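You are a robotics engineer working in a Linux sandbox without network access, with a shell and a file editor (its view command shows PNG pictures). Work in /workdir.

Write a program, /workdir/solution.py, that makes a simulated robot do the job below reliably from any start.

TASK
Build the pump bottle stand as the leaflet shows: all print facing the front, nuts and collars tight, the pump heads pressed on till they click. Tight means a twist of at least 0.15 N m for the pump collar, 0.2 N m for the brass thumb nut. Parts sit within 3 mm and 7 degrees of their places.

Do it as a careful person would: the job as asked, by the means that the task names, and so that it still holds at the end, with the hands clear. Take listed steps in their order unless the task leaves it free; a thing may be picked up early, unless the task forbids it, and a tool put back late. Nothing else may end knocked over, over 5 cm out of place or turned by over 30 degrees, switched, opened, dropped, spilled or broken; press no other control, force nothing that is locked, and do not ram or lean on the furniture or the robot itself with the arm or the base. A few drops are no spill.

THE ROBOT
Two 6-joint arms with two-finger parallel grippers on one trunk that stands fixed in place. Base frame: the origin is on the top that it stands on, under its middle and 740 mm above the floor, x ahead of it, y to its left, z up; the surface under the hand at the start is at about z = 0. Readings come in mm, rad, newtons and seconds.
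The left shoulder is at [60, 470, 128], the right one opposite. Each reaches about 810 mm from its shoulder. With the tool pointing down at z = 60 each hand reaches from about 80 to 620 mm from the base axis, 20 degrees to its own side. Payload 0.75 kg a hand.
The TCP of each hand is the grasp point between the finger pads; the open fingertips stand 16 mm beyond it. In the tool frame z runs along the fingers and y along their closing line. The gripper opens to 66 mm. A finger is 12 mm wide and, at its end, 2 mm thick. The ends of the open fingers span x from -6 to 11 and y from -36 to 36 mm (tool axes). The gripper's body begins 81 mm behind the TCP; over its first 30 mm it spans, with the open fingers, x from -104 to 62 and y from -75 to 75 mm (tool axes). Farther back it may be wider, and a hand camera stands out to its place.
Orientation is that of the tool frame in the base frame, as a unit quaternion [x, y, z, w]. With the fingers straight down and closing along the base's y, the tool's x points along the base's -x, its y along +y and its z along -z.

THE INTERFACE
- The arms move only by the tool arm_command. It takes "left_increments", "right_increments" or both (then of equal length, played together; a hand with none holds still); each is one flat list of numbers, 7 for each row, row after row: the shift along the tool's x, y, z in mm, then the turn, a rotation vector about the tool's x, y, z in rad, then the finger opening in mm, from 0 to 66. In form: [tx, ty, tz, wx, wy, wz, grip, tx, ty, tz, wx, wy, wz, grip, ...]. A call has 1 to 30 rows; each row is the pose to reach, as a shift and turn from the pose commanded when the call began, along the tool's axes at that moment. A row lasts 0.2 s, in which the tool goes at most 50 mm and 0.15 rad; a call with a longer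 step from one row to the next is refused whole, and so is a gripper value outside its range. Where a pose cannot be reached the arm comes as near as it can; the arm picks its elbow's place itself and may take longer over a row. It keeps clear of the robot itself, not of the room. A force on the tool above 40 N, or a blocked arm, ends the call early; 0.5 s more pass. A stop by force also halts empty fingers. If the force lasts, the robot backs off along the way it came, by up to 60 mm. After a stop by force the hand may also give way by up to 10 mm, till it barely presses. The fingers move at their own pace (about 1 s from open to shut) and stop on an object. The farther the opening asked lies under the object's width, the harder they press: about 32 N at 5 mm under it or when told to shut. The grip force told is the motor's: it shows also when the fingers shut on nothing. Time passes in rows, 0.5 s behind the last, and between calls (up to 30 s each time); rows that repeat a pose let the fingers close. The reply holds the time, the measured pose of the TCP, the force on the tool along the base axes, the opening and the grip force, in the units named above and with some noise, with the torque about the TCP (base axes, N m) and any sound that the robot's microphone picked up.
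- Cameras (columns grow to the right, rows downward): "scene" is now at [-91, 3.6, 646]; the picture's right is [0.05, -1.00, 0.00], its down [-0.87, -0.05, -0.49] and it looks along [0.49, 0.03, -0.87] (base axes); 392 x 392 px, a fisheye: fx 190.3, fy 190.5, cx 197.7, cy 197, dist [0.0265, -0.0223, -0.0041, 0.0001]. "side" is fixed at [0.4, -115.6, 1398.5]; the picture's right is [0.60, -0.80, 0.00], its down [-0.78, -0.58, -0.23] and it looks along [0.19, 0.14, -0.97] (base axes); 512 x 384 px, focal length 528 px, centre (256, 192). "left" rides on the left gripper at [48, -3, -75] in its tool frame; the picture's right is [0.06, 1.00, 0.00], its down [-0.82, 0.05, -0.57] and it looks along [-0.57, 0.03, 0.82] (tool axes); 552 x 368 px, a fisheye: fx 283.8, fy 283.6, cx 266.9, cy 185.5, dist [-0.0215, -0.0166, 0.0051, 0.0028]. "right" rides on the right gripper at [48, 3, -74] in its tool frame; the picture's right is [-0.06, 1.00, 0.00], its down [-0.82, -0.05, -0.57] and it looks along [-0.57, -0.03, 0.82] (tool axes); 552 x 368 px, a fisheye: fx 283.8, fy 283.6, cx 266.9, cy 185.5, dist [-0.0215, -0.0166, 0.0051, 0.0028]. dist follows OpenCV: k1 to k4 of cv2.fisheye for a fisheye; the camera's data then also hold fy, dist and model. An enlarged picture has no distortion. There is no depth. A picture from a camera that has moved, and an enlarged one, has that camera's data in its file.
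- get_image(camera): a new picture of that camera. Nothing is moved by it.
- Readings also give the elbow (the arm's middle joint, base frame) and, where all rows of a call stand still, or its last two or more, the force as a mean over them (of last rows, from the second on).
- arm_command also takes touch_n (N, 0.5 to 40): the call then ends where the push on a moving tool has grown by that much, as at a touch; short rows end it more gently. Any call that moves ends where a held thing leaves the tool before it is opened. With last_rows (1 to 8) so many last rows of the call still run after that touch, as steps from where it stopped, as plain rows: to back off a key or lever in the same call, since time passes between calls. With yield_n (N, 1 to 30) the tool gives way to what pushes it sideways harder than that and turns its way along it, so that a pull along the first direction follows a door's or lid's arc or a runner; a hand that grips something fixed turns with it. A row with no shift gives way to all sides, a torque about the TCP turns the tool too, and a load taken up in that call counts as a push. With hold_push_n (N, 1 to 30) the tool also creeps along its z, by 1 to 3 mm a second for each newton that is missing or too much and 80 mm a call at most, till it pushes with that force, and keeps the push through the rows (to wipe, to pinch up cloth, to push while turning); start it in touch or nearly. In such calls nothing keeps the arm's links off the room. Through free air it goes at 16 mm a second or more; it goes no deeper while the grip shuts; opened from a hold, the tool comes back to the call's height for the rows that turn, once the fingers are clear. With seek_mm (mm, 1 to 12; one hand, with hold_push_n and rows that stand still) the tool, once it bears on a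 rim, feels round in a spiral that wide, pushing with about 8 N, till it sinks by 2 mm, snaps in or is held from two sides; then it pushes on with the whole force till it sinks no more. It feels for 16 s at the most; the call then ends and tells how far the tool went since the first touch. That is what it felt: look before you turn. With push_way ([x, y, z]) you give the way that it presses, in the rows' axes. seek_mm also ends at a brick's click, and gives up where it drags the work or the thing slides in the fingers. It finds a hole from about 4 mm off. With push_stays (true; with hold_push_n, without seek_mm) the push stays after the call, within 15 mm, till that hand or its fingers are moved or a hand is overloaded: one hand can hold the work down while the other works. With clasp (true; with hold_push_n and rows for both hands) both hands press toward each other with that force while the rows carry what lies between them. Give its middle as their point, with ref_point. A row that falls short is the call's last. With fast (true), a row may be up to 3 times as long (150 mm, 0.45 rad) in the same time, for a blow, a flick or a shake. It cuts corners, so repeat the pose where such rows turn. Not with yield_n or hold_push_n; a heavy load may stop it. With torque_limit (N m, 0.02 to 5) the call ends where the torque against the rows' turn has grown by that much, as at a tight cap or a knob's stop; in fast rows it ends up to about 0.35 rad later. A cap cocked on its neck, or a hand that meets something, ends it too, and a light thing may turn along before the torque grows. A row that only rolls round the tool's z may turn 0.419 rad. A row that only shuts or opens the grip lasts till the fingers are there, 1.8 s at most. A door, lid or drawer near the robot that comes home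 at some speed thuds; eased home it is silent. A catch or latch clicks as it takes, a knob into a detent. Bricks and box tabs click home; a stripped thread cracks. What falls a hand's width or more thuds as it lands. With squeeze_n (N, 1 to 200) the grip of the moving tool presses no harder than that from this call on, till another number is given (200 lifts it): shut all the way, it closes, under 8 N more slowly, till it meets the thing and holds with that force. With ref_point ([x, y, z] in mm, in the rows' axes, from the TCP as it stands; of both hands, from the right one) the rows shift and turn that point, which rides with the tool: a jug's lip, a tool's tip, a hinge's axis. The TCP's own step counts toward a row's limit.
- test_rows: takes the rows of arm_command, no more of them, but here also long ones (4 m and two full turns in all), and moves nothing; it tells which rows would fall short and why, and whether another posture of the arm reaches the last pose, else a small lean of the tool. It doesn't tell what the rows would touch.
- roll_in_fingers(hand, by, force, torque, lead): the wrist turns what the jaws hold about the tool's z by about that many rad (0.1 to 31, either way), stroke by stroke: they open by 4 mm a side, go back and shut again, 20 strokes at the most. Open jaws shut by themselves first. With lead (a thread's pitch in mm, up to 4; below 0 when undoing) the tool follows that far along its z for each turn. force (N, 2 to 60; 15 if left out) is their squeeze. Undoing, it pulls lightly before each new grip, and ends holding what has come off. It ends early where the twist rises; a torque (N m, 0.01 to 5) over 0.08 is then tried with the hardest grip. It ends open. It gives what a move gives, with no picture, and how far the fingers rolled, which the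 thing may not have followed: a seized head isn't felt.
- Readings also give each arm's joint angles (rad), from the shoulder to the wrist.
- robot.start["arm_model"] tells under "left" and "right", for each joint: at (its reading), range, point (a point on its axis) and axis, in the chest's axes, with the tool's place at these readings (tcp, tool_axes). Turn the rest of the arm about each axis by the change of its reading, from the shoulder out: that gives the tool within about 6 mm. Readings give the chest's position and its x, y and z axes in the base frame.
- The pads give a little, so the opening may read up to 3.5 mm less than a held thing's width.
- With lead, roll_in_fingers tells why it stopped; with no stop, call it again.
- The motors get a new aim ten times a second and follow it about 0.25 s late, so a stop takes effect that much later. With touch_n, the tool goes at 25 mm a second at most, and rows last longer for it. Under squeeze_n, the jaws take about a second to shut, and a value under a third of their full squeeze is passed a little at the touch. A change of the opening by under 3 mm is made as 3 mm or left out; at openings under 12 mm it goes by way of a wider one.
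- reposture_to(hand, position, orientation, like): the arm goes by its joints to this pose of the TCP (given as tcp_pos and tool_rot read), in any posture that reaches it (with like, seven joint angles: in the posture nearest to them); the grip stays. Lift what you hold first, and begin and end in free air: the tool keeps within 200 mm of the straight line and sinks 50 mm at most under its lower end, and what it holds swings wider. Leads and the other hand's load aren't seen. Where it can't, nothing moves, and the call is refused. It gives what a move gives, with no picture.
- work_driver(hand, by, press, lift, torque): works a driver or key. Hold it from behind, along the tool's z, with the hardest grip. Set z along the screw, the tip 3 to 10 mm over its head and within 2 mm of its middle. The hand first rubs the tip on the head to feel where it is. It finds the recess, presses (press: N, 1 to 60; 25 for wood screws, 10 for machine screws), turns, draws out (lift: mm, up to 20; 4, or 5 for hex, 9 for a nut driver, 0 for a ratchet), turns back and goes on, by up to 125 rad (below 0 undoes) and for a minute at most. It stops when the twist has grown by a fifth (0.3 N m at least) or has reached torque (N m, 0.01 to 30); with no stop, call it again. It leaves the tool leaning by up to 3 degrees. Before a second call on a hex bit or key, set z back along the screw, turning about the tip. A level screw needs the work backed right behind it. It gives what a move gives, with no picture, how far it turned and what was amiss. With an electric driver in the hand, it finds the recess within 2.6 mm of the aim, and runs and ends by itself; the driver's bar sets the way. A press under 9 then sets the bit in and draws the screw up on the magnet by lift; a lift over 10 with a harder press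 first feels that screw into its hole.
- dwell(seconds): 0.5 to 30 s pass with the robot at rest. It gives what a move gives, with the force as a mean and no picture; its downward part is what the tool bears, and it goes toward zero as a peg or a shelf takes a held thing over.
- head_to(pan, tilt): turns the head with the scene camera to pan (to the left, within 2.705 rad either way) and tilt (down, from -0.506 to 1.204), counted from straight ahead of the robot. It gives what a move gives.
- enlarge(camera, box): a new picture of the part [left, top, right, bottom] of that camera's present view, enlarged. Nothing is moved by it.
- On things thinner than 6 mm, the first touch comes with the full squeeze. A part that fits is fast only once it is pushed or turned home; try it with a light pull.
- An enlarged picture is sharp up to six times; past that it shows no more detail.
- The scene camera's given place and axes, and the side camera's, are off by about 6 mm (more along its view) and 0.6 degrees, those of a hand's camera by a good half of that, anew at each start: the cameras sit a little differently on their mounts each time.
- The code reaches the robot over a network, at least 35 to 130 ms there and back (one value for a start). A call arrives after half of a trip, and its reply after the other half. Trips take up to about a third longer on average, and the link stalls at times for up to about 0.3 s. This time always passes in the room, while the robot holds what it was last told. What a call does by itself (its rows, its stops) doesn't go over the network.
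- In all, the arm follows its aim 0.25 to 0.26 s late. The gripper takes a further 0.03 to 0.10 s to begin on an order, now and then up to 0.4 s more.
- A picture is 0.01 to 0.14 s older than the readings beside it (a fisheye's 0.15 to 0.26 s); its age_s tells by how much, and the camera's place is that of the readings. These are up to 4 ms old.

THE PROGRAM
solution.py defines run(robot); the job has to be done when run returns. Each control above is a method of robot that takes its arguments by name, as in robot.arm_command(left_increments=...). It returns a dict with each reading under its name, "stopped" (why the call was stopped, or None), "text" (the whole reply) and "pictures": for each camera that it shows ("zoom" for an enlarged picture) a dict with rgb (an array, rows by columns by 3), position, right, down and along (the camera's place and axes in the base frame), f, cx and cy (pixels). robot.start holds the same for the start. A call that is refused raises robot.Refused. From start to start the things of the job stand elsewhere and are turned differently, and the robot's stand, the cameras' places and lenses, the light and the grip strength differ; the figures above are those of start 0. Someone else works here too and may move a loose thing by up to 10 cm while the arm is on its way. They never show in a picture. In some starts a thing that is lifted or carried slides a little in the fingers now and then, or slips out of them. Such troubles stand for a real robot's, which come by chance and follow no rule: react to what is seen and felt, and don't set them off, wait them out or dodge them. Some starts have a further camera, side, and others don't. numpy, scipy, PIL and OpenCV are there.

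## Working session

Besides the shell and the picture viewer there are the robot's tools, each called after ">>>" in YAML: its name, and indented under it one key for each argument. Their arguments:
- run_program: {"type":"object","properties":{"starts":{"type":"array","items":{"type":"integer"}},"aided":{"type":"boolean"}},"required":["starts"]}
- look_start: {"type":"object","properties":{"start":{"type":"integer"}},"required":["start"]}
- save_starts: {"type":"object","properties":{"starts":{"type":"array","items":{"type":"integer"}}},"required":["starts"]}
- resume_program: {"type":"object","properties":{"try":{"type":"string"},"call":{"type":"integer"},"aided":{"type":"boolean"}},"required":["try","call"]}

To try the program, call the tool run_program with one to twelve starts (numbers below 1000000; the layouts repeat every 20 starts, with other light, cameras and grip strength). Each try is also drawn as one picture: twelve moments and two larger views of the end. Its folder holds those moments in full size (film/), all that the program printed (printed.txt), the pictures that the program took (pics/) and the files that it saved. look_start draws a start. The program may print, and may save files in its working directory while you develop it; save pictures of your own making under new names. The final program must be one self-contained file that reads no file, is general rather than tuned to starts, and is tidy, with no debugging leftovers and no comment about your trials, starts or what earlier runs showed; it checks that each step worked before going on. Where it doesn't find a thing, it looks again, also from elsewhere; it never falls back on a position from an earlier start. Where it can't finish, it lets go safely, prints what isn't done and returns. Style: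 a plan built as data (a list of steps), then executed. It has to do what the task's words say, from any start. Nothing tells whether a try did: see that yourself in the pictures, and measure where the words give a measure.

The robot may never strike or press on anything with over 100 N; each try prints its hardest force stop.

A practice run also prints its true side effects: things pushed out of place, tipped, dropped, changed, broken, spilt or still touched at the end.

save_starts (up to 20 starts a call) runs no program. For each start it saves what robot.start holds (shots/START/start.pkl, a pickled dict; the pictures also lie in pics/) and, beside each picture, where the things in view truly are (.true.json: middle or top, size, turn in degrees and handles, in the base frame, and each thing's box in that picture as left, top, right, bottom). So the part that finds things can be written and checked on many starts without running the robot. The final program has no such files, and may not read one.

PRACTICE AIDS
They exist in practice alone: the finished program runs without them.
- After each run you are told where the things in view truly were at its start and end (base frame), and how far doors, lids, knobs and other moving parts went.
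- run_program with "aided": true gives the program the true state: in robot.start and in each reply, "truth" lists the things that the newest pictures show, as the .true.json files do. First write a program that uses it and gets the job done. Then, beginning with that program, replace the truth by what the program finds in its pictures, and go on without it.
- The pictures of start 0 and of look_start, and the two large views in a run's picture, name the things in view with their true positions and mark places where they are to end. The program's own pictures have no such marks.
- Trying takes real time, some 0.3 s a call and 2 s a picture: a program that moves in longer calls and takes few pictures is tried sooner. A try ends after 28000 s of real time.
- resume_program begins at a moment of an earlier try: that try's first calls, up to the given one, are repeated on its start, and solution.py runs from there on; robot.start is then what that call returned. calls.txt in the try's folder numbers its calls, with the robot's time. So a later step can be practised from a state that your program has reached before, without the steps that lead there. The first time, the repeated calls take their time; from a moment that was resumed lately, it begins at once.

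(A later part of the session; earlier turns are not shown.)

```bash
cd /workdir; cat src/p5* src/p8*
```

```text
# ---------------------------------------------------------------- what is known

class Belief:
    """A Kalman filter over named blocks of small errors."""

    def __init__(self):
        self.blocks = {}
        self.mean = np.zeros(0)
        self.cov = np.zeros((0, 0))

    def reset(self, key, spread):
        """Forget all about a block and give it these standard deviations."""
        if key not in self.blocks:
            self.blocks[key] = np.arange(len(self.mean), len(self.mean) + len(spread))
            self.mean = np.r_[self.mean, np.zeros(len(spread))]
            self.cov = block_diag(self.cov, np.eye(len(spread)))
        self.fade(key, 0.0, spread)

    def fade(self, key, kept, noise):
        """Keep a share of what is known about a block, and add noise."""
        i = self.blocks[key]
        self.mean[i] *= kept
        self.cov[i] *= kept
        self.cov[:, i] *= kept
        self.cov[i, i] += np.square(noise)

    def __getitem__(self, key):
        return self.mean[self.blocks[key]]

    def slopes(self, predict, keys):
        """The predicted pose, and how it twists with each error in these blocks."""
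        T = predict()
        slopes = np.zeros((6, len(self.mean)))
        for i in np.concatenate([self.blocks[key] for key in keys]):
            self.mean[i] += 1e-4
            change = predict() @ inv(T)
            self.mean[i] -= 1e-4
            spin = (change - change.T)[[2, 0, 1], [1, 2, 0]] / 2
            slopes[:, i] = np.r_[change[:3, 3], spin] / 1e-4
        return T, slopes

    def fit(self, predict, keys, pull, start, blurs):
        """Pull the predicted pose onto the edges of a picture; nothing is kept yet.

        Gives the new mean and covariance, the share of matched edge points, and the surprise
        (the size of the change in standard deviations).
        """
        prior, T = self.mean.copy(), start
        for blur in blurs:
            forces = pull(T, blur)
            base, slopes = self.slopes(predict, keys)
            gain = self.cov @ slopes.T
            stiffness = np.linalg.inv(slopes @ gain)
            for _ in range(5):
                info, force, share = forces(T)
                change = untwist(T @ inv(base)) + slopes @ (self.mean - prior)
                step = np.linalg.solve(info + stiffness, force - stiffness @ change)
                T, change = twist(step) @ T, change + step
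            self.mean = prior + gain @ stiffness @ change
        mean, self.mean = self.mean, prior
        learnt = stiffness - stiffness @ np.linalg.solve(info + stiffness, stiffness)
        cov = self.cov - gain @ learnt @ gain.T
        return Fit(mean, (cov + cov.T) / 2, share, math.sqrt(change @ stiffness @ change), T)


Fit = namedtuple('Fit', 'mean cov share surprise seen')


# ---------------------------------------------------------------- finding things

class Thing:
    """A thing whose pose is tracked: in the room, in a hand or on the stand."""

    def __init__(self, name, kind, belief, colour=None):
        self.name, self.kind, self.belief, self.colour = name, kind, belief, colour
        self.parent, self.base, self.pivot = None, None, None
        self.printed, self.home, self.seated = None, None, False
        belief.reset(self, np.zeros(6))

    def put(self, T, doubt, parent=None, pivot=None):
        """Start anew from a pose in the parent's frame.

        The doubt gives the standard deviations of a shift (mm) and a turn (degrees) along and
        about the axes of the pivot, which is the thing's own frame unless another is given.
        """
        self.parent, self.pivot = parent, T if pivot is None else pivot
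        self.base, self.seated = inv(self.pivot) @ T, False
        self.belief.reset(self, np.zeros(6))
        self.loosen(doubt)

    def loosen(self, doubt):
        """Allow that it has moved by about so much."""
        spin = DEG if self.kind.period else 0.0
        self.belief.fade(self, 1.0, np.multiply(doubt, [1, 1, 1, DEG, DEG, spin]))

    def lose(self):
        self.parent, self.base, self.seated = None, None, False

    @property
    def known(self):
        return self.base is not None and getattr(self.parent, 'known', True)

    @property
    def local(self):
        return self.pivot @ twist(self.belief[self]) @ self.base

    @property
    def T(self):
        if isinstance(self.parent, Arm):
            return self.parent.tool @ self.local
        return self.parent.T @ self.local if self.parent else self.local

    @property
    def points(self):
        return apply(self.T, self.kind.shape.edges[:, :3])


def stages(size):
    """Multiples of a standard deviation to try, where one of them makes so many search steps."""
    count = min(10, int(1.25 * size))
    return np.arange(-count, count + 1) * 2.5 / max(count, 1)


class Eyes:
    """Takes pictures and draws from them what they tell about things and arms."""

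    def __init__(self, robot, belief, things):
        self.robot, self.belief, self.things = robot, belief, things
        self.lenses = {name: View(picture, colour_cast(picture))
                       for name, picture in robot.start['pictures'].items()}
        belief.reset('scene', [7, 7, 9] + [0.014] * 3)
        belief.reset('glance', np.zeros(6))

    def turn_head(self, pan, tilt):
        self.robot.head_to(pan=pan, tilt=tilt)
        self.lenses['scene'] = self.picture('scene')

    def picture(self, camera, points=None, arm=None):
        """A picture, enlarged to hold these points (camera frame) where that helps."""
        lens = self.lenses[camera]
        if points is not None:
            pixels = np.clip(lens.project(points), 0, lens.size)
            low, high = pixels.min(0), pixels.max(0)
            size = max((high - low).max() + 8, lens.size[0] / (4 if arm else 6))
            if size < 0.8 * lens.size[1]:
                corner = np.clip((low + high - size) / 2, 0, lens.size - size)
                box = [int(v) for v in np.r_[corner, np.floor(corner) + size]]
                reply = self.robot.enlarge(camera=camera, box=box)
                return View(reply['pictures']['zoom'], lens.cast, arm)
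        return View(self.robot.get_image(camera=camera)['pictures'][camera], lens.cast, arm)

    def overview(self, middle, half):
        """The scene camera's picture of the room around a point."""
        points = np.array(middle) + half * circle(4)
        to_camera = inv(self.camera(self.lenses['scene']))
        return self.picture('scene', apply(to_camera, points))

    def camera(self, view):
        if view.arm:
            return view.arm.true_pose(view.joints) @ view.arm.true_mount()
        return view.T @ twist(self.belief['scene'])

    def screens(self, view, thing):
        """The fingers and the other known things, as the view has them."""
        to_camera = inv(self.camera(view))
        found = [(other.kind.shape, to_camera @ other.T) for other in self.things
                 if other is not thing and other.known
                 and not (other.seated and other.parent is thing)]
        if view.arm:
            found.append((finger_solids(view.opening), inv(view.arm.true_mount())))
        return found

    def gauge_fingers(self, arm):
        """Learn from the finger ends where the camera sits on the hand."""
        shape = finger_edges(arm.opening)
        view = self.picture(arm.name, apply(inv(arm.mount), shape.edges[:, :3]), arm)
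        fit = self.match(view, shape, lambda: inv(arm.true_mount()), arm.keys[3:], ())
        return self.accept(fit, 0.88)

    def shoot(self, arm, points, margin=5.0):
        """A hand's picture of these points in the room."""
        arm.age_calibration(arm.q)
        points = apply(inv(arm.tool @ arm.true_mount()), points)
        around = margin * np.vstack([np.eye(3), -np.eye(3)])[:, None]
        return self.picture(arm.name, (points + around).reshape(-1, 3), arm)

    def look(self, arm, thing, *doubts, margin=8.0):
        """Measure a thing in a new picture of a hand; gives the view if it matched."""
        view = self.shoot(arm, thing.points, margin)
        return view if self.measure(view, thing, *doubts) else None

    def measure(self, view, thing, *doubts):
        """Match a thing near where it is believed to be, and keep the result if it is good.

        The doubts are ways in which it may have moved, the likeliest first.
        """
        best, cov = None, self.belief.cov
        for doubt in doubts or [np.zeros(6)]:
            self.belief.cov = cov.copy()
            thing.loosen(doubt)
            fit = self.try_fit(view, thing)
            if fit and fit.surprise < 6 and (best is None or fit.share > best.share + 0.06):
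                best = fit
            if best and best.share > 0.88:
                break
        self.belief.cov = cov
        return self.accept(best, 0.55)

    def try_fit(self, view, thing, start=None):
        arm = view.arm
        if arm and thing.parent is arm:
            keys, predict = [arm.keys[3], thing], lambda: inv(arm.true_mount()) @ thing.local
        else:
            keys = (arm.keys if arm else ['scene']) + [thing]
            keys += [thing.parent] * isinstance(thing.parent, Thing)
            predict = lambda: inv(self.camera(view)) @ thing.T
        return self.match(view, self.laden(thing), predict, keys, self.screens(view, thing), start)

    def laden(self, thing):
        """The shape of a thing with all that sits on it."""
        shape = Shape()
        shape.join(thing.kind.shape, flat())
        for other in self.things:
            if other.seated and other.parent is thing:
                shape.join(other.kind.shape, other.local)
        return shape

    def accept(self, fit, share):
        good = fit is not None and fit.share >= share
        if good:
            self.belief.mean, self.belief.cov = fit.mean, fit.cov
        return good

    def match(self, view, shape, nominal, keys, screens, start=None):
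        belief = self.belief
        belief.reset('glance', [0.08 if view.arm else 0.8] * 3 + [0.001] * 3)

        def predict():
            return nominal() @ twist(belief['glance'])

        keys = keys + ['glance']
        seen, slopes = belief.slopes(predict, keys)
        points = view.samples(shape, seen, screens)[0]
        if len(points) < 15:
            return None
        points = apply(seen, points)
        scale = view.focal[0] / np.median(points[:, 2] if view.fisheye is None else norm(points))
        fine = max(0.8, 0.14 * scale)
        step = 0.0
        if start is None:
            cov = slopes @ belief.cov @ slopes.T
            start, step = self.rough(view, shape, seen, cov, points, scale, screens)
        blurs = [*np.geomspace(max(2.5 * fine, 1.5 * step), fine, 4), fine]
        return belief.fit(predict, keys, lambda T, blur: view.pull(shape, T, blur, screens),
                          start, blurs)

    @staticmethod
    def rough(view, shape, seen, cov, points, scale, screens):
        """The best pose on a grid over the uncertain shifts and the least known turn, and its step (px)."""
        middle = points.mean(0)
        at_middle = np.hstack([np.eye(3), np.cross(np.eye(3), middle).T])
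        shift_cov = at_middle @ cov @ at_middle.T
        to_pixels = (view.project(middle + 0.01 * np.eye(3)) - view.project(middle)).T / 0.01
        pixel_cov = to_pixels @ shift_cov @ to_pixels.T
        reach = 3.5 * math.sqrt(np.linalg.eigvalsh(pixel_cov)[-1])
        spins, axes = np.linalg.eigh(cov[3:, 3:])
        spread, lever, ray = math.sqrt(spins[-1]), scale * norm(points - middle).max(), unit(middle)
        depth = (ray @ np.linalg.solve(shift_cov, ray)) ** -0.5
        swing, zoom = lever * spread, lever * depth / norm(middle)
        if max(reach, 2.5 * swing, 2.5 * zoom) < 4:
            return seen, 0.0
        step = max(1.5, reach / 25)
        line = np.arange(-int(reach / step), int(reach / step) + 1) * step
        offsets = grid(line, line)
        weighted = offsets @ np.linalg.inv(pixel_cov)
        distance = (weighted * offsets).sum(1)
        shifts = (weighted @ to_pixels @ shift_cov)[distance < 13]
        best, best_score = seen, -1.0
        for spin, dive in grid(*(stages(size / step) for size in (swing, zoom))):
            turned = (flat(*middle + dive * depth * ray) @ turn(spin * spread * axes[:, -1])
                      @ flat(*-middle) @ seen)
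            scores = view.sweep(shape, turned, shifts, math.ceil(step), screens)
            scores -= 0.004 * (distance[distance < 13] + spin ** 2 + dive ** 2)
            if scores.max() > best_score:
                best, best_score = flat(*shifts[scores.argmax()]) @ turned, scores.max()
        return best, step

    def candidates(self, view, thing, rest):
        """Scored poses on the table at which the thing, resting in the pose rest, may be seen."""
        kind, to_camera = thing.kind, inv(self.camera(view))
        places = grid(np.arange(70, 530, 3), np.arange(-600, 600, 3), [0])
        middles = apply(to_camera, places + apply(rest, kind.core.mean(0)))
        places = places[view.inside(view.project(middles)) & (middles[:, 2] > 0)]
        period = kind.period if tilt_of(rest) < 0.1 else 2 * math.pi
        size = norm(apply(rest, kind.shape.edges[:, :3])[:, :2]).max()
        found = []
        for yaw in np.linspace(0, period, max(1, round(period * size / 6)), endpoint=False):
            T = flat(yaw=yaw) @ rest
            near = places
            for part in np.array_split(apply(T, kind.core), 2):
                share = view.shows(thing.colour, apply(to_camera, near[:, None] + part)).mean(1)
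                near = near[share > 0.55]
            cells = np.floor(near / 120) @ [1, 100, 0]
            for cell in np.unique(cells):
                spots = near[cells == cell]
                middle = spots.mean(0)
                scores = view.sweep(kind.shape, to_camera @ flat(*middle) @ T,
                                    (spots - middle) @ to_camera[:3, :3].T, 2)
                for i in np.argsort(-scores)[:12]:
                    found.append((scores[i], view, flat(*spots[i]) @ T))
        return found

    def find(self, views, thing, rests, doubt):
        """Search the views for a thing where they show no other known thing."""
        thing.lose()
        core = thing.kind.core
        found = [c for view in views for rest in rests for c in self.candidates(view, thing, rest)]
        tried, best = [], None
        for score, view, T in sorted((c for c in found if c[0] > 0.42), key=lambda c: -c[0]):
            points = apply(T, core)
            if any(norm(points - other).max() < 20 for other in tried):
                continue
            if self.covered(view, thing, points, 3.0).mean() > 0.4:
                continue
            tried.append(points)
            thing.put(T, doubt)
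            fit = self.try_fit(view, thing)
            if fit and fit.surprise < 6:
                colour = view.shows(thing.colour, apply(fit.seen, core)).mean()
                worth = fit.share + 0.3 * colour + 0.5 * score
                if colour > 0.5 and (best is None or worth > best[0]):
                    best = worth, view, T, fit.seen
            if len(tried) == 5:
                break
        if best:
            _, view, T, seen = best
            thing.put(T, doubt)
            thing.loosen(level(60, 20))
            if self.accept(self.try_fit(view, thing, seen), 0.65):
                return view
        thing.lose()
        return None

    def covered(self, view, thing, points, margin):
        """Which points in the room the view has inside or behind something else."""
        points = apply(inv(self.camera(view)), points)
        hidden = ~view.inside(view.project(points))
        for shape, T in self.screens(view, thing):
            hidden |= shape.hides(inv(T)[:3, 3], apply(inv(T), points), margin)
        return hidden

    def read_print(self, view, thing):
        """Note which sides of a thing show lettering in the view, and which are blank."""
        camera = self.camera(view)
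        for side in range(len(thing.printed)):
            T = thing.T @ flat(yaw=side * thing.kind.period)
            points = apply(T, thing.kind.lettering)
            hidden = self.covered(view, thing, points[:, ::8].reshape(-1, 3), 1.0)
            seen = ~hidden.reshape(len(points), -1).any(1)
            if seen.mean() > 0.6 and unit(camera[:3, 3] - points.mean((0, 1))) @ T[:3, 1] < -0.12:
                grain = np.percentile(view.grain(apply(inv(camera), points[seen])), 85)
                thing.printed[side] += np.clip(grain / 0.025 - 1, -1, 1) * (1 if view.arm else 0.4)
```

```bash
cd /workdir; cat src/p6* src/p7*; cat dev/lib.py dev/ov.py dev/sub.py dev/s1.py
```

```text
# ---------------------------------------------------------------- the arms

UPPER_ARM, FOREARM, HAND = np.array([59.55, 300.0]), 300.0, 199.7
MOUNTS = {'left': [48.3, -2.8, -74.95, -0.4900, -0.4614, 1.4595],
          'right': [48.35, 2.85, -75.57, -0.4688, -0.4980, 1.5740]}


class Linkage:
    """The kinematics of one arm, as read and as it truly is."""

    OFFSET = np.array([0.022, 0.015, 0.015, 0.045, 0.04, 0.04])
    WANDER = np.array([0.001, 0.0015, 0.0015, 0.002, 0.002, 0.002])
    WANDER_WAY = 0.8
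    BEND = np.array([0.0, -0.018, 0.0])

    def __init__(self, name, belief):
        self.name, self.belief = name, belief
        self.side = 1 if name == 'left' else -1
        self.shoulder = np.array([60.0, 470.0 * self.side, 128.0])
        self.mount = twist(np.array(MOUNTS[name]))
        self.keys = [(name, what) for what in ('offset', 'wander', 'bend', 'mount')]
        spreads = self.OFFSET, self.WANDER, [0.009] * 3, [3, 3, 4.5] + [0.006] * 3
        for key, spread in zip(self.keys, spreads):
            belief.reset(key, spread)
        self.calibrated_at = np.zeros(6)

    def frames(self, q):
        """Elbow, wrist and tool at the joint angles q."""
        elbow = (flat(*self.shoulder, q[0]) @ turn(q[1] * Y)
                 @ flat(UPPER_ARM[0], 0, UPPER_ARM[1]) @ turn(q[2] * Y))
        wrist = elbow @ flat(0, 0, FOREARM, q[3]) @ turn(q[4] * Y)
        return elbow, wrist, wrist @ flat(0, 0, HAND, q[5])

    def pose_for(self, q):
        return self.frames(q)[2]

    def joints_for(self, T):
        """The elbow-up joint angles for a pose of the tool."""
        to_wrist = apply(T, -HAND * Z) - self.shoulder
        span, upper = norm(to_wrist), norm(UPPER_ARM)
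        if not 100 < span < upper + FOREARM:
            raise Trouble('the pose is out of reach')
        heading = math.atan2(to_wrist[1], to_wrist[0])
        slope = math.atan2(norm(to_wrist[:2]), to_wrist[2])
        lift = slope - math.acos((upper ** 2 + span ** 2 - FOREARM ** 2) / (2 * upper * span))
        lift -= math.atan2(*UPPER_ARM)
        fore = slope + math.acos((FOREARM ** 2 + span ** 2 - upper ** 2) / (2 * FOREARM * span))
        R = inv(flat(yaw=heading) @ turn(fore * Y)) @ T
        return np.array([heading, lift, fore - lift, math.atan2(R[1, 2], R[0, 2]), tilt_of(R),
                         math.atan2(R[2, 1], -R[2, 0])])

    def errors(self, q):
        """True joint angles minus read ones: offsets, a wandering part, bending by weight."""
        offset, wander, bend = (self.belief[key] for key in self.keys[:3])
        upper, fore, hand = np.sin(np.cumsum(q[[1, 2, 4]]) + [0.2, 0, 0])
        load = [0.5 * upper + 0.4 * fore + 0.1 * hand, 0.4 * fore + 0.1 * hand, 0.3 * hand]
        errors = offset + wander
        errors[[1, 2, 4]] += (bend + self.BEND) * load
        return errors

    def true_pose(self, q):
        return self.pose_for(q + self.errors(q))

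    def true_mount(self):
        return self.mount @ twist(self.belief[self.keys[3]])

    def joints_to_reach(self, T):
        """The readings at which the tool truly is at T."""
        true = self.joints_for(T)
        return true - self.errors(true - self.errors(true))

    def age_calibration(self, q):
        """Let the wandering errors fade by the way that the joints have gone."""
        kept = math.exp(-(norm(q - self.calibrated_at) + 0.01) / self.WANDER_WAY)
        self.belief.fade(self.keys[1], kept, self.WANDER * math.sqrt(1 - kept ** 2))
        self.calibrated_at = q


class Arm(Linkage):
    """Moves one arm. Its joints stick, so the aim has to run ahead of where they are to go."""

    STIFFNESS = 1000 * np.array([70.0, 220.0, 200.0, 40.0, 37.0, 10.0])
    LIMITS = np.array([[-3.0, -1.75, 0.12, -3.0, 0.15, -3.0], [3.0, 1.18, 3.05, 3.0, 2.15, 3.0]])
    ROW_MM, ROW_RAD, ROW_ROLL, ROLL = 45.0, 0.135, 0.41, 2.75

    def __init__(self, name, belief, robot):
        super().__init__(name, belief)
        self.robot, self.parking = robot, downward(250, 600 * self.side, 280)
        self.held, self.calibrated, self.heard_click = None, False, False
        self.luck = np.random.default_rng(0)
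        self.grip = 66.0
        self.way = np.zeros(6)
        self.sag = np.array([0, 0.022, 0.006, 0, 0, 0])
        self.friction = np.array([0.002, 0.019, 0.006, 0.003, 0.005, 0.003])
        self.note(robot.start)
        self.aim, self.aim_known = self.q, False

    def note(self, reply):
        """Take this arm's readings from a reply."""
        rotation = Rotation.from_quat(reply[self.name + '_tool_rot']).as_matrix()
        self.q = self.joints_for(pose(rotation, reply[self.name + '_tcp_pos']))
        self.opening = reply[self.name + '_grip_width']
        self.force = np.array(reply[self.name + '_wrist_force'])
        self.heard_click |= any(sound in reply['text'] for sound in ('snap', 'click'))
        self.reply = reply

    @property
    def tool(self):
        return self.true_pose(self.q)

    def can_reach(self, T, margin=12.0):
        if norm(apply(T, -HAND * Z) - self.shoulder) > norm(UPPER_ARM) + FOREARM - margin:
            return False
        q = self.joints_to_reach(T)
        return bool(np.all((q > self.LIMITS[0] + 0.05) & (q < self.LIMITS[1] - 0.05)))

    def meets_robot(self, T):
        """Whether the robot's own body is in the way at T, or a little nearer to the shoulder."""
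        T = flat(*2 * unit((self.shoulder - T[:3, 3])[:2])) @ T
        q = self.joints_to_reach(T)
        row = np.r_[untwist(inv(self.pose_for(self.aim)) @ self.pose_for(q)), 60]
        text = self.robot.test_rows(**{self.name + '_increments': row.tolist()})['text']
        return 'no clear posture' in text

    def play(self, aims, grip=None, **options):
        """Send joint aims as rows, with more rows between where a step would be too long."""
        self.grip = self.grip if grip is None else float(np.clip(grip, 0, 66))
        rows, last = [], self.aim
        for aim in np.clip(aims, *self.LIMITS):
            step = untwist(inv(self.pose_for(last)) @ self.pose_for(aim))
            swing = norm(step[3:]) / (self.ROW_RAD if (aim - last)[:5].any() else self.ROW_ROLL)
            count = int(max(norm(step[:3]) / self.ROW_MM, swing)) + 1
            rows += list(np.linspace(last, aim, count + 1)[1:])
            last = aim
        for first in range(0, len(rows), 30):
            chunk, back = rows[first:first + 30], inv(self.pose_for(self.aim))
            numbers = [np.r_[untwist(back @ self.pose_for(q)), self.grip] for q in chunk]
            reply = self.robot.arm_command(
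                **{self.name + '_increments': np.ravel(numbers).tolist()}, **options)
            self.note(reply)
            self.aim = chunk[-1]
            if reply['stopped'] or 'out of reach' in reply['text']:
                self.forget_aim()
                return False
        return True

    def forget_aim(self):
        """After a stop or a move that the robot made by itself, guess where it is aiming."""
        self.aim = self.q - self.lag(self.q)
        self.aim_known, self.way = False, np.zeros(6)

    def restore_aim(self, q):
        """Go to joint angles in free air by an absolute command, so the aim is known again."""
        T = self.pose_for(q)
        like = np.insert(q * [-self.side, 1, 1, -self.side, 1, -self.side], 2, 0)
        try:
            self.note(self.robot.reposture_to(
                hand=self.name, position=T[:3, 3].tolist(), like=like.tolist(),
                orientation=Rotation.from_matrix(T[:3, :3]).as_quat().tolist()))
        except self.robot.Refused:
            return
        self.aim, self.aim_known, self.way = q, True, np.zeros(6)
        if self.reply['stopped']:
            self.forget_aim()

    def load(self, q):
        """The factors by which each joint's sag and friction grow with the arm's reach."""
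        reach = norm((self.pose_for(q)[:3, 3] - self.shoulder)[:2])
        return np.array([1, 0.1 + 0.9 * reach / 480, 1, 1, 1, 1])

    def lag(self, q, way=0.0):
        """How far the joints rest from their aims, by weight and after sliding that way."""
        return (self.sag - way * self.friction) * self.load(q)

    def strain(self):
        """How far the tool is held off the place that it would take in free air."""
        free = self.pose_for(self.aim + self.lag(self.q, self.way))
        return norm((free - self.pose_for(self.q))[:3, 3])

    def lead(self, path, down=False):
        """The aims for a path of joint readings, each joint led by its friction.

        With down, the shoulder and the elbow are led downward whichever way they go.
        """
        aims, passed = [], self.q
        for q in path:
            moved = np.abs(q - passed) > 0.003
            self.way = np.where(moved, np.sign(q - passed), self.way)
            self.way[1:3] = 1 if down else self.way[1:3]
            passed = np.where(moved, q, passed)
            aims.append(q - self.lag(q, self.way))
        return aims

    def follow(self, path, rest=0, free=True, **options):
        """Run through joint readings; in free air, learn from it how the joints lag."""
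        start, aims = self.q, self.lead(path)
        arrived = self.play(aims + aims[-1:] * rest, **options)
        if arrived and free and self.aim_known:
            slid = np.abs(path[-1] - start) > 0.03
            change = 0.06 * slid * np.clip(self.q - path[-1], -0.01, 0.01)
            self.sag, self.friction = self.sag + change, self.friction - change * self.way
        return arrived

    def route(self, poses, pace):
        """Joint readings, row by row, through the poses; the pace is in mm a row.

        The tool goes straight, but by its joints where it has to turn far.
        """
        path, last = [], self.q
        for T in poses:
            q, before = self.joints_to_reach(T), self.true_pose(last)
            step, swing = untwist(inv(before) @ T), np.abs(q - last).max()
            count = math.ceil(max(norm(step[:3]) / pace, swing / 0.11, 0.1))
            for share in np.linspace(0, 1, count + 1)[1:]:
                path.append(self.joints_to_reach(before @ twist(share * step)) if swing < 0.7
                            else last + share * (q - last))
            last = q
        return path

    def travel(self, *poses, pace=25.0, rest=1, **options):
        """Move through free air."""
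        if not self.follow(self.route(poses, pace), rest, **options):
            raise Trouble(f'the {self.name} arm was stopped on its way')

    def lower(self, T, pace=2.5):
        """Go down to T, or lean on what is in the way."""
        aims = self.lead(self.route([T], pace), down=True)
        if not self.play(aims + aims[-1:]):
            raise Trouble(f'the {self.name} arm was stopped on its way down')

    def relax(self):
        """Aim at where the tool is, so that it presses on nothing."""
        self.way = np.zeros(6)
        self.play([self.q - self.lag(self.q)] * 2)

    def push(self, force):
        """The change of aim with which the tool, held up where it is, presses down that hard."""
        heights = [self.pose_for(self.q + step)[2, 3] for step in 1e-4 * np.eye(6)]
        return force * (self.pose_for(self.q)[2, 3] - heights) / 1e-4 / self.STIFFNESS

    def press(self):
        """Push down harder and harder; tells whether a click has been heard."""
        start = self.aim
        for force in range(4, 35, 3):
            if self.heard_click or not self.play([start + self.push(force)] * 3):
                break
        self.relax()
        return self.heard_click

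    def roll_to(self, angle, pace=0.4, push=0.0, rest=0, **options):
        """Turn the wrist, at a pace in rad a row and with a downward push in N."""
        count, aim = math.ceil(abs(angle - self.aim[5]) / pace + 0.01), self.aim + self.push(push)
        aims = list(np.linspace(aim, [*aim[:5], angle], count + 1)[1:])
        return self.play(aims + aims[-1:] * rest, **options)

    @property
    def twist(self):
        """The torque with which the wrist turns clockwise, seen from behind (N m)."""
        return -self.pose_for(self.q)[:3, 2] @ self.reply[self.name + '_wrist_torque']

    def lowest(self, T):
        """The lowest point of the fingers and what they hold, with the tool at T."""
        points = np.array([FINGER_END * Z])
        if self.held:
            points = np.vstack([points, apply(self.held.local, self.held.kind.shape.edges[:, :3])])
        points = apply(T, points)
        return points[points[:, 2].argmin()]

    def within_reach(self, T):
        """The pose T, leant about its lowest point if it can't be reached otherwise."""
        pivot = self.lowest(T)
        axis = unit(np.cross(pivot - self.shoulder, Z))
        for lean in np.arange(0, 41, 2) * DEG:
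            leant = flat(*pivot) @ turn(lean * axis) @ flat(*-pivot) @ T
            if self.can_reach(leant):
                return leant
        raise Trouble(f'the {self.name} arm can not reach there')

    def raised(self, T, height):
        """The pose over T at which nothing of the hand or its load is under that height."""
        return self.within_reach(flat(z=max(0, height - self.lowest(T)[2])) @ T)

    def sidesteps(self, point, joints):
        """Steps of these joints that shift a point in the tool's frame by 1 mm along x, y and z."""
        here, slopes = self.pose_for(self.q) @ flat(*point), np.zeros((6, 6))
        for joint in joints:
            moved = self.pose_for(self.q + 1e-4 * np.eye(6)[joint]) @ flat(*point)
            slopes[:3, joint] = (moved - here)[:3, 3] / 1e-4
            slopes[3:, joint] = untwist(moved @ inv(here))[3:] / 1e-4 * 30
        return np.linalg.pinv(slopes)[:, :3].T

    def wriggle(self, T, point, radius, turns=4):
        """Sink to T while a point in the tool's frame circles outward and back, to find a hole."""
        share = np.linspace(0, 1, 29)[1:]
        path = self.q + np.outer(np.minimum(1, 0.4 + share), self.joints_to_reach(T) - self.q)
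        angle = 2 * math.pi * (turns * share + self.luck.random())
        size = radius * np.interp(share, [0, 0.8, 1], [0.3, 1, 0])
        sideways = self.sidesteps(point, (0, 3, 4, 5))[:2]
        circles = np.c_[size * np.cos(angle), size * np.sin(angle)] @ sideways
        aims = self.lead(path, down=True)
        return self.play([*aims + circles, aims[-1]])

    def settle(self, T, point=(0, 0, 0), side=0.6, height=1.5, angle=0.7 * DEG, tries=12):
        """Nudge the tool till a point in its frame is where it would be with the tool at T."""
        first = self.aim
        for attempt in range(tries):
            miss = apply(T, point) - apply(self.tool, point)
            twisted = norm(untwist(inv(T) @ self.tool)[3:])
            ease = 1 + 0.6 * attempt / tries
            level = abs(miss[2]) < height * ease
            if level and norm(miss[:2]) < side * ease and twisted < angle * ease:
                return True
            if self.strain() > 16:
                self.play([first])
                return False
            step = self.joints_to_reach(flat(z=-miss[2]) @ T if level else T) - self.q
            kick = np.zeros(6)
            if not level and step[1] * self.way[1] <= 0:
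                before, self.way[1] = self.lag(self.q, self.way), np.sign(step[1])
                kick = 0.8 * (before - self.lag(self.q, self.way))
            if not self.play([self.aim + 0.7 * step + kick]):
                raise Trouble(f'the {self.name} arm was stopped while lining up')
        return False

    def set_grip(self, opening, **options):
        self.play([self.aim] * 2, grip=opening, **options)
"""dev: load the source sections into one namespace"""
import glob,os,pickle,sys,time
for _f in sorted(glob.glob('/workdir/src/p*.py')):
    exec(compile(open(_f).read(),_f,'exec'),globals())
np.set_printoptions(precision=2,suppress=True,linewidth=200)
def load(run):
    L=pickle.load(open(f'/workdir/runs/{run}/log.pkl','rb')); out=[]; last=None; tr={}
    for idx,(n,k,r) in enumerate(L):
        if 'left_tcp_pos' in r: last=r
        for t in r.get('truth',[]): tr=dict(tr,**{t['name']:t})
        if n in('get_image','enlarge') and r.get('pictures'): out.append(dict(idx=idx,hand=k['camera'],tag=k.get('tag'),pic=list(r['pictures'].values())[0],r=last,truth=tr,zoom=n=='enlarge'))
    return out
def draw(view,shape,seen,screens=(),sc=1,im=None,gam=.75,col=None):
    if im is None: im=cv2.resize((255*(view.rgb[:,:,::-1]/255.)**gam).astype(np.uint8),None,fx=sc,fy=sc,interpolation=cv2.INTER_CUBIC)
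    pts,uv,m,tone=view.samples(shape,seen,screens)
    if not len(uv): return im
    off,st=view.crossings(uv,m,3,tone); w=(st*np.exp(-.5*(off/.8)**2)).sum(1)
    for p,k in zip(uv,w): cv2.circle(im,tuple(np.round(((p+.5)*sc-.5)*16).astype(int)),16,col or((0,255,0) if k>.2 else (0,0,255)),-1,cv2.LINE_AA,4)
    return im
def tile(ims,cols,w,out='/workdir/pics/t.png'):
    ims=[cv2.resize(i,(w,round(w*i.shape[0]/i.shape[1])),interpolation=cv2.INTER_AREA) for i in ims]; h=max(i.shape[0] for i in ims)
    ims=[np.pad(i,((0,h-i.shape[0]),(0,0),(0,0))) for i in ims]; ims+=[0*ims[0]]*(-len(ims)%cols)
    cv2.imwrite(out,np.vstack([np.hstack(ims[i:i+cols]) for i in range(0,len(ims),cols)]))
def readT(r,h): return pose(Rotation.from_quat(r[h+'_tool_rot']).as_matrix(),r[h+'_tcp_pos'])
def bundle(make,d,free,items,blurs=(3,2,1.2,.8),verbose=True,sig=3.):
    """items: dicts with view, seen, prior(6 sd, object frame), arg, screens; fits the dims in free"""
    d=dict(d); d0=dict(d)
    for it in items: it.setdefault('seen0',it['seen'])
    for b in blurs:
      for rep in range(2):
        k=len(free); H=np.diag([(sig if abs(d0[n])>1 else .3)**-2 for n in free]+[0.]*6*len(items)); g=np.zeros(len(H)); g[:k]=-np.diag(H)[:k]*[d[n]-d0[n] for n in free]; sh=[]
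        for i,it in enumerate(items):
            v,T=it['view'],it['seen']; S=make(d,it.get('arg')); pts,uv,m,tone=v.samples(S,T,it.get('screens',()))
            sl=slice(k+6*i,k+6*i+6); L=np.diag(np.array(it['prior'],float)**-2); H[sl,sl]+=L; g[sl]-=L@untwist(inv(it['seen0'])@T)
            if len(uv)<8: sh.append(0); continue
            bb=b*it.get('scale',1); off,st=v.crossings(uv,m,round(2+1.6*bb),tone); vote=st*np.exp(-.5*(off/bb)**2); tot=vote.sum(1)+1e-9; w=tot/(tot+.25); sh.append((w>.45).mean()); gap=(vote*off).sum(1)/tot; w=w/bb**2
            J=np.zeros((len(uv),len(H)))
            for j in range(6): J[:,k+6*i+j]=((v.project(apply(T@twist(np.eye(6)[j]*1e-4),pts))-uv)*m).sum(1)/1e-4
            eye=inv(T)[:3,3]
            for j,n in enumerate(free):
                p2=make(dict(d,**{n:d[n]+1e-4}),it.get('arg')).outline(eye)[0]; D=norm(pts[:,None]-p2[None]); near=D.argmin(1); ok=D.min(1)<.02
                J[:,j]=ok*((v.project(apply(T,p2[near]))-uv)*m).sum(1)/1e-4
            H+=J.T@(J*w[:,None]); g+=J.T@(w*gap)
        x=np.linalg.solve(H,g)
        for j,n in enumerate(free): d[n]+=x[j]
        for i,it in enumerate(items): it['seen']=it['seen']@twist(x[k+6*i:k+6*i+6])
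    if verbose: sd=np.sqrt(np.diag(np.linalg.inv(H))); print(' '.join(f'{n}={d[n]:.2f}±{sd[j]:.2f}' for j,n in enumerate(free)),'| share',np.round(sh,2))
    return d
import sys; sys.path.insert(0,'/workdir/dev')
from lib import *
run=glob.glob(f'/workdir/runs/{sys.argv[1]}*')[0]; cols=int(sys.argv[2]); w=int(sys.argv[3]); ims=[]
for a in sys.argv[4:]:
    lo,hi=(map(int,a.split('-')) if '-' in a else (int(a),int(a)))
    for f in sorted(glob.glob(run+'/ov/*')):
        n=int(os.path.basename(f)[:4])
        if lo<=n<=hi:
            im=cv2.imread(f); h,ww=im.shape[:2]; s=max(h,ww); im=np.pad(im,((0,s-h),(0,s-ww),(0,0))); cv2.putText(im,str(n),(5,30),0,1,(0,255,255),2); ims.append(im)
tile(ims,cols,w); print(len(ims))
def sub(f,a,b):
    f={'1':'src/p1_geometry.py','2':'src/p2_shape.py','3':'src/p3_parts.py','4':'src/p4_view.py','5':'src/p5_belief.py','6':'src/p6_kin.py','7':'src/p7_arm.py','8':'src/p8_world.py','9':'src/p9_job.py'}.get(str(f),f)
    s=open('/workdir/'+f).read(); assert s.count(a)==1,(f,a,s.count(a)); open('/workdir/'+f,'w').write(s.replace(a,b))
"""offline survey on saved pictures; python3 dev/s1.py [cast] runs"""
import sys; sys.path.insert(0,'/workdir/dev')
from lib import *
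import json,lib
def pic(f,cast=1):
    d=json.load(open(f[:-4]+'.json')); d['rgb']=np.clip(cv2.imread(f)[...,::-1]*np.array(cast),0,255).astype(np.uint8); return d
class Fake:
    Refused=KeyError
    def __init__(s,run,cast=1):
        s.start=dict(pickle.load(open('shots/0/start.pkl','rb')))
        s.start['pictures']={c:pic(f'{run}/pics/000_{c}.png',cast) for c in('scene','left','right')}
        s.scene=pic(sorted(glob.glob(run+'/pics/*scene.png'))[1],cast); s.z=[p for p in (pic(f,cast) for f in sorted(glob.glob(run+'/pics/*zoom.png'))[:12]) if 600<p['position'][2]<700][:3]; s.i=-1
    def head_to(s,**k): pass
    def get_image(s,camera): return {'pictures':{'scene':s.scene}}
    def enlarge(s,**k): s.i+=1; return {'pictures':{'zoom':s.z[s.i%3]}}
def builder(run,cast=1):
    b=Builder(Fake(run,cast),PLAN); b.park=lambda a:None
    for a in b.arms.values(): a.restore_aim=lambda q:None
    return b
RUNS=sorted(glob.glob('runs/047*')+glob.glob('runs/013*'))
if __name__=='__main__':
    H={}
    for run in RUNS[int(sys.argv[1])::2]:
        b=builder(run); t0=time.time(); b.survey(); views=[View(p,b.eyes.lenses['scene'].cast) for p in b.robot.z]
        print(run[-8:],round(time.time()-t0),[p.name for p in b.things if not p.known],flush=True)
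        for p in b.parts.values():
            if not p.known: continue
            v=views[0 if p is b.stand else 1 if p.T[1,3]>0 else 2]
            hsv=cv2.cvtColor((cv2.blur(v.rgb,(3,3))/v.cast).astype(np.float32),cv2.COLOR_RGB2HSV); hsv[...,2]/=np.percentile(hsv[...,2],90)
            px=np.round(v.project(apply(inv(b.eyes.camera(v))@p.T,p.kind.core))).astype(int).clip(0,391)
            H.setdefault((p.name.split()[-1],p.colour),[]).append(hsv[px[:,1],px[:,0]])
    for k,v in H.items():
        m=np.array([np.median(x,0) for x in v]); v=np.vstack(v); print(k,'pts 10/90',np.percentile(v,[10,90],axis=0).T.ravel().round(2),'| medians',m.min(0),m.max(0))
```

```bash
cd /workdir; for r in 218 217; do echo "#### $r"; sed -n '/^== 7/,/^== 8/p' runs/050_start$r/log.txt | cut -c1-170 | head -70; done
```

```text
#### 218
== 7 locking bar call 276 t=633 real 1227 cpu 210
   [280] see locking bar: ok 0.98 s2.0 d=[ 0.   2.  -1.2] [ 0.2 -0.2  0.3]
   [282] see locking bar: ok 0.93 s1.6 d=[-0.1 -0.2  0.3] [ 0.  -0.2 -0.2]
   [282] settle True 0 calls miss [0.1 0.9 1.2] -> [0.1 0.9 1.2] 0.5deg strain 1.3
   [283] settle True 0 calls miss [1.  0.6 0. ] -> [1.  0.6 0. ] 0.2deg strain 1.1
   [284] grip 0 -> 36.9 force 28.5
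   [286] see locking bar (held): ok 0.96 s0.5 d=[-0.1 -0.   0.6] [ 0.1 -0.2  0. ]
   [289] see locking bar (held): ok 0.96 s0.3 d=[0.1 0.  0.1] [-0.1 -0.  -0. ]
   [290] see stand: ok 0.86/0.87 s2.4 d=[-0.   2.2 -0.1] [ 0.3 -0.1 -0.1]
   [290] see shampoo bottle: ok 1.00 s0.6 d=[-0.1  0.1  0.1] [-0.1 -0.  -0.1]
   [290] see conditioner bottle: ok 0.95 s2.1 d=[0.3 0.3 0.4] [ 0.5 -0.1  0.1]
   [290] see body wash bottle: ok 0.98 s1.3 d=[-0.   0.4  0.3] [-0.  -0.  -0.1]
   [292] see locking bar (held): ok 0.96 s0.5 d=[ 0.1 -0.  -0. ] [0.1 0.1 0. ]
   [293] settle True 6 calls miss [1.2 0.8 1.7] -> [-0.1 -0.7 -0.2] 0.3deg strain 6.0
   [300] sink False [-0.76  2.62 19.52] [ 2.1 -2.5 13.2]
   [302] see locking bar (held): ok 0.94 s3.4 d=[-0.2  0.1  0.4] [ 0.2  1.6 -0.1]
   [303] see stand: ok 0.85/0.84 s1.4 d=[0.1 1.1 0.7] [ 0.1 -0.  -0.1]
   [303] see shampoo bottle: ok 1.00 s0.9 d=[ 0.2  0.1 -0.1] [0.  0.1 0. ]
   [303] see conditioner bottle: ok 0.94 s1.4 d=[-0.1  0.4  0.3] [ 0.2 -0.1  0.2]
   [303] see body wash bottle: ok 0.95 s0.6 d=[ 0.1 -0.   0. ] [ 0.1 -0.  -0.1]
   [305] see locking bar (held): ok 0.90 s0.6 d=[ 0.  -0.1 -0.2] [ 0.1  0.2 -0. ]
   [306] settle True 1 calls miss [-1.5 -0.9 -1.5] -> [ 0.5 -0.3 -0.6] 0.3deg strain 1.7
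   [308] sink False [-0.31  1.14 19.42] [ 4.4 -9.9 17.4]
   [310] see locking bar (held): ok 0.93 s0.4 d=[-0.1  0.   0. ] [0.1 0.1 0. ]
   [311] see stand: ok 0.88 s1.0 d=[0.  1.  0.3] [ 0.1  0.  -0. ]
   [311] see shampoo bottle: ok 1.00 s0.8 d=[ 0.2  0.3 -0.1] [0. 0. 0.]
   [311] see conditioner bottle: ok 0.91 s1.2 d=[-0.1  0.3  0.2] [ 0.2 -0.   0.1]
   [311] see body wash bottle: ok 0.98 s0.7 d=[-0.1  0.1  0.1] [-0.   0.1  0.2]
   [313] see locking bar (held): ok 0.93 s0.7 d=[0.2 0.  0.2] [ 0.1 -0.   0. ]
   [314] settle True 0 calls miss [ 0.3 -0.3 -1.5] -> [ 0.3 -0.3 -1.5] 0.2deg strain 0.8
   [315] sink False [ 0.02  0.58 19.74] [-0.9  1.1 10.9]
   [317] see locking bar (held): ok 0.96 s0.5 d=[-0.2  0.  -0.1] [ 0.1  0.2 -0. ]
   [318] see stand: ok 0.89 s0.8 d=[-0.3  0.1  0.5] [ 0.   0.  -0.1]
   [318] see shampoo bottle: ok 1.00 s0.4 d=[ 0.1  0.2 -0. ] [ 0.1  0.  -0. ]
   [318] see conditioner bottle: ok 0.96 s0.5 d=[-0.1  0.2  0. ] [0.1 0.  0.1]
   [318] see body wash bottle: ok 0.98 s0.3 d=[-0.   0.1  0. ] [-0.   0.   0.1]
   [320] see locking bar (held): ok 0.88/0.88/0.88/0.88 s0.4 d=[ 0.2 -0.   0. ] [ 0.   0.1 -0. ]
   [321] settle True 8 calls miss [-0.9 -0.8  0.9] -> [ 0.3 -1.  -0.7] 0.2deg strain 6.1
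   [330] sink False [-0.33 -0.62 18.96] [ 1.7 -3.5 15.3]
locking bar: the locking bar does not go in
!! recover [330] [('left', 36.9, 'locking bar'), ('right', 43.7, None)] locking bar [249.0, 10.0, 132.0] y-20.0 t2
   [336] see locking bar (held): ok 0.84/0.84/0.84/0.84 s1.4 d=[-0.3  0.   0.3] [ 0.2 -0.4 -0.1]
   [336] recovered [250.96 599.85 267.02] left | locking bar [260.0, 600.0, 269.0] y-1.0 t2 | bottle stand [248.0, 8.0, 62.0] y159.0 t0
   [338] see locking bar (held): ok 0.95 s0.6 d=[0.1 0.  0.1] [ 0.2 -0.  -0. ]
   [339] see stand: ok 0.90 s2.2 d=[-0.3  0.4 -0.3] [ 0.1 -0.  -0.6]
   [339] see conditioner bottle: ok 0.95 s1.4 d=[-0.   0.4  0.2] [0.3 0.1 0.3]
   [339] see body wash bottle: ok 0.96 s2.1 d=[-0.1  0.8  0.2] [-0.1  0.1  0.3]
   [341] see locking bar (held): ok 0.93 s0.4 d=[ 0.1 -0.  -0. ] [ 0.1  0.  -0. ]
   [342] settle True 5 calls miss [ 0.3 -0.3 -2.2] -> [ 0.2 -0.7  0.2] 0.2deg strain 2.5
   [348] sink False [-0.04  1.59 19.48] [ 2.9 -9.  17.9]
   [350] see locking bar (held): ok 0.94 s1.0 d=[-0.   0.1  0.4] [ 0.2 -0.  -0.1]
   [351] see stand: ok 0.88 s0.9 d=[0.1 0.8 0.1] [ 0.1 -0.  -0. ]
   [351] see shampoo bottle: ok 1.00 s2.1 d=[-0.2 -0.2  0.1] [ 0.4 -0.2 -0. ]
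   [351] see conditioner bottle: ok 0.96 s0.5 d=[-0.   0.2 -0. ] [0.1 0.1 0.1]
   [351] see body wash bottle: ok 0.98 s0.8 d=[0.1 0.1 0.1] [ 0.  -0.1  0.4]
   [353] see locking bar (held): ok 0.90 s0.4 d=[ 0.1 -0.   0.1] [ 0.1 -0.   0. ]
   [354] settle True 3 calls miss [ 0.1 -1.4  0.7] -> [0.2 0.8 0.8] 0.3deg strain 5.4
   [358] sink False [-0.44  2.75 19.91] [  4.9 -14.2  19.1]
   [360] see locking bar (held): ok 0.93 s0.6 d=[-0.1  0.   0.1] [0.2 0.1 0. ]
   [361] see stand: ok 0.95 s1.4 d=[0.6 0.2 0.2] [ 0.1 -0.1 -0.2]
   [361] see shampoo bottle: ok 1.00 s0.5 d=[-0.   0.2  0. ] [ 0.2 -0.  -0. ]
   [361] see conditioner bottle: ok 0.96 s0.9 d=[-0.3  0.2 -0.1] [0.1 0.1 0.2]
   [361] see body wash bottle: ok 1.00 s1.1 d=[0.4 0.1 0.1] [ 0.1 -0.2  0. ]
   [363] see locking bar (held): ok 0.92 s0.3 d=[ 0.1 -0.   0. ] [0. 0. 0.]
   [364] settle True 0 calls miss [-0.6  0.1 -0.9] -> [-0.6  0.1 -0.9] 0.2deg strain 1.3
   [365] sink False [-0.25  0.05 19.8 ] [ 1.6 -3.2 14.9]
   [367] see locking bar (held): ok 0.93 s1.0 d=[-0.2  0.   0. ] [ 0.2 -0.4  0. ]
   [368] see stand: ok 0.93 s0.6 d=[-0.3  0.3  0. ] [ 0. -0. -0.]
   [368] see shampoo bottle: ok 1.00 s0.5 d=[-0.1  0.3  0.1] [ 0.1 -0.1 -0. ]
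   [368] see conditioner bottle: ok 0.94 s0.3 d=[-0.1  0.1  0. ] [ 0.1  0.  -0.1]
#### 217
== 7 locking bar call 249 t=538 real 1038 cpu 130
   [253] see locking bar: ok 0.93 s1.2 d=[-0.1  1.5 -0.4] [0.1 0.1 0.3]
   [255] see locking bar: ok 0.82/0.82 s0.6 d=[-0.1  0.2  0. ] [ 0.  -0.  -0.2]
   [255] settle True 2 calls miss [-1.5  2.3 -1.1] -> [ 0. -0. -0.] 0.2deg strain 2.8
   [258] settle True 4 calls miss [-1.6  0.7 -1.7] -> [ 0.7 -0.6  1.5] 0.1deg strain 2.7
   [263] grip 0 -> 37.0 force 32.7
   [265] see locking bar (held): ok 0.97 s0.6 d=[ 0.4 -0.   0.4] [ 0.3 -0.  -0.2]
   [268] see locking bar (held): ok 0.82/0.82/0.82/0.82 s0.4 d=[-0. -0. -0.] [ 0.1  0.1 -0. ]
   [269] see stand: ok 0.89 s2.6 d=[-1.2  2.1  1.2] [ 0.4  0.1 -0. ]
   [269] see shampoo bottle: ok 0.95 s0.5 d=[-0.1  0.1  0.1] [-0. -0. -0.]
   [269] see conditioner bottle: ok 0.99 s1.5 d=[0.2 0.2 0.3] [0.3 0.1 0. ]
   [269] see body wash bottle: ok 0.92 s3.5 d=[-0.1  0.2  1.2] [ 0.4 -0.1 -0.2]
   [271] see locking bar (held): ok 0.83/0.83/0.84/0.84 s0.3 d=[ 0.1  0.  -0. ] [0. 0. 0.]
   [272] see stand: ok 1.00 s1.0 d=[ 0.  -0.2 -0.1] [-0.   0.  -0.2]
   [272] settle True 3 calls miss [-0.2  1.3  1.2] -> [ 0.3 -0.3  2.1] 0.2deg strain 5.9
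   [276] sink False [-1.29  1.24 18.95] [ 1.6 -4.8 14. ]
   [278] see locking bar (held): ok 0.83/0.83/0.83/0.83 s1.1 d=[-0.1 -0.   0.3] [ 0.1 -0.4 -0. ]
   [279] see stand: ok 0.95 s2.8 d=[ 0.6  1.8 -0.9] [ 0.  -0.2  0.1]
   [279] see shampoo bottle: ok 1.00 s0.5 d=[-0.   0.2  0. ] [-0.1 -0.  -0. ]
   [279] see conditioner bottle: ok 0.99 s0.8 d=[0.1 0.2 0.1] [ 0.1 -0.1 -0.2]
   [279] see body wash bottle: ok 0.94 s1.2 d=[0.1 0.2 0.1] [ 0.1 -0.1 -0.3]
   [281] see locking bar (held): ok 0.89 s0.4 d=[0.2 0.  0.1] [-0.1 -0.1 -0. ]
   [282] see stand: ok 1.00 s1.9 d=[ 0.1 -1.4 -0.4] [-0.1 -0.  -0.1]
   [282] settle True 3 calls miss [-0.7  0.8  1. ] -> [-0.2  0.8  2.2] 0.1deg strain 4.9
   [289] sink False [-1.72  1.52 12.36] [-1.6  7.7  7.2]
   [291] see locking bar (held): ok 0.43/0.84/0.84/0.84 s3.4 d=[ 0.2 -0.   0.1] [ 0.  -6.8  0.2]
   [292] see stand: ok 0.96 s3.1 d=[-0.4  2.   0.6] [ 0.1 -0.   0.3]
   [292] see shampoo bottle: ok 0.95 s0.6 d=[-0.   0.2  0. ] [-0.1  0.  -0. ]
   [292] see conditioner bottle: ok 0.99 s0.7 d=[-0.1  0.   0.2] [ 0.1 -0.  -0.2]
   [292] see body wash bottle: ok 0.99 s1.4 d=[-0.3  0.1 -0.1] [-0.   0.1 -0.5]
   [294] see locking bar (held): ok 0.87/0.88/0.88/0.89 s0.7 d=[ 0.3 -0.  -0. ] [-0.1  0.1 -0. ]
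   [295] see stand: FAIL 0.00 s0.0 d=[ 0.  0. -0.] [ 0. -0. -0.]
   [295] settle True 0 calls miss [-0.2 -0.5 -0.4] -> [-0.2 -0.5 -0.4] 0.2deg strain 1.5
   [297] sink True [-0.41  0.08  2.44] [ 0.7 -4.9 14. ]
   [299] grip 49 -> 48.8 force 0.1
   [301] see stand: ok 0.92 s2.1 d=[ 0.6 -0.1  0.2] [ 0.1 -0.   0.3]
   [301] see shampoo bottle: ok 0.94 s1.1 d=[ 0.2 -0.2  0.2] [ 0.1  0.2 -0.4]
   [301] see conditioner bottle: ok 0.89 s1.1 d=[ 0.  -0.1  0.3] [-0.   0.1 -0. ]
   [301] see locking bar: ok 0.77/0.79 s2.3 d=[1.3 0.  1.4] [-1.5 -1.8 -0.6]
   [301] CONFIRM locking bar False [1.2 0.  3.8] tilt 2.3 yaw -0.6 | locking bar [242.0, 7.0, 111.0] y-21.0 t0 | bottle stand [242.0, 8.0, 62.0] y159.0 t0
locking bar: the locking bar does not sit right
!! recover [301] [('left', 48.8, None), ('right', 43.6, None)] locking bar [242.0, 7.0, 111.0] y-21.0 t0
   [308] see stand: ok 0.82/0.82 s2.2 d=[ 0.4 -0.8 -0.2] [-0.3 -0.   0.2]
   [308] see shampoo bottle: ok 0.87 s1.1 d=[-0.1  0.5 -0. ] [ 0.2 -0.1 -0.4]
   [308] see conditioner bottle: ok 0.80 s1.4 d=[-0.2  0.  -0.1] [-0.3  0.1 -0.4]
   [308] see body wash bottle: ok 0.78 s1.1 d=[-0.1  0.1 -0.3] [-0.   0.1  0.1]
   [308] see locking bar: ok 0.67/0.78 s1.2 d=[2.  0.5 3.6] [-0.  -1.1  0.3]
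   [308] recovered [239.31   9.41 116.38] stand | locking bar [242.0, 7.0, 111.0] y-21.0 t0 | bottle stand [242.0, 8.0, 62.0] y159.0 t0
   [312] see locking bar: ok 0.79/0.79 s1.0 d=[ 0.7 -0.1  0.4] [-0.4 -0.1 -0.1]
   [314] see locking bar: ok 0.69/0.68 s2.3 d=[ 0.9  0.3 -0.8] [-0.2  0.1  0.1]
   [314] settle True 0 calls miss [-0.6  0.8 -0.8] -> [-0.6  0.8 -0.8] 0.4deg strain 0.9
   [315] settle True 7 calls miss [-1.2  1.1  0.8] -> [ 0.6 -0.5 -1.5] 0.2deg strain 4.8
   [323] grip 0 -> 21.8 force 32.6
locking bar: the grip on the locking bar failed
!! recover [323] [('left', 21.8, None), ('right', 43.6, None)] locking bar [242.0, 7.0, 111.0] y-21.0 t0
   [325] grip 34 -> 33.7 force 0.1
   [331] see stand: ok 0.86/0.86 s1.2 d=[-0.4  0.   0.2] [-0.1  0.1  0.1]
   [331] see shampoo bottle: ok 0.95 s0.9 d=[-0.1  0.4  0.2] [ 0.1  0.  -0. ]
   [331] see conditioner bottle: ok 0.72 s0.4 d=[-0.2  0.1  0. ] [-0.   0.1 -0. ]
   [331] see body wash bottle: ok 0.79 s1.3 d=[-0.1  0.  -0.4] [-0.   0.1 -0.3]
   [331] see locking bar: ok 0.77/0.80 s1.2 d=[-0.4 -0.4  0.6] [-0.1  0.1 -0.1]
   [331] recovered [238.54   9.9  117.06] stand | locking bar [242.0, 7.0, 111.0] y-21.0 t0 | bottle stand [242.0, 8.0, 62.0] y159.0 t0
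   [334] see locking bar: ok 0.78/0.77 s0.6 d=[0.1 0.3 0.3] [ 0. -0. -0.]
   [336] see locking bar: ok 0.68/0.66 s2.3 d=[ 0.8 -0.1 -1. ] [0.1 0.1 0.2]
   [336] settle True 0 calls miss [-1.   0.5 -0.1] -> [-1.   0.5 -0.1] 0.3deg strain 0.7
   [337] settle True 0 calls miss [-1.   0.6 -0.4] -> [-1.   0.6 -0.4] 0.2deg strain 1.1
   [338] grip 0 -> 22.1 force 33.3
locking bar: the grip on the locking bar failed
!! recover [338] [('left', 22.1, None), ('right', 43.6, None)] locking bar [242.0, 7.0, 111.0] y-21.0 t0
   [340] grip 34 -> 34.3 force 0.0
```

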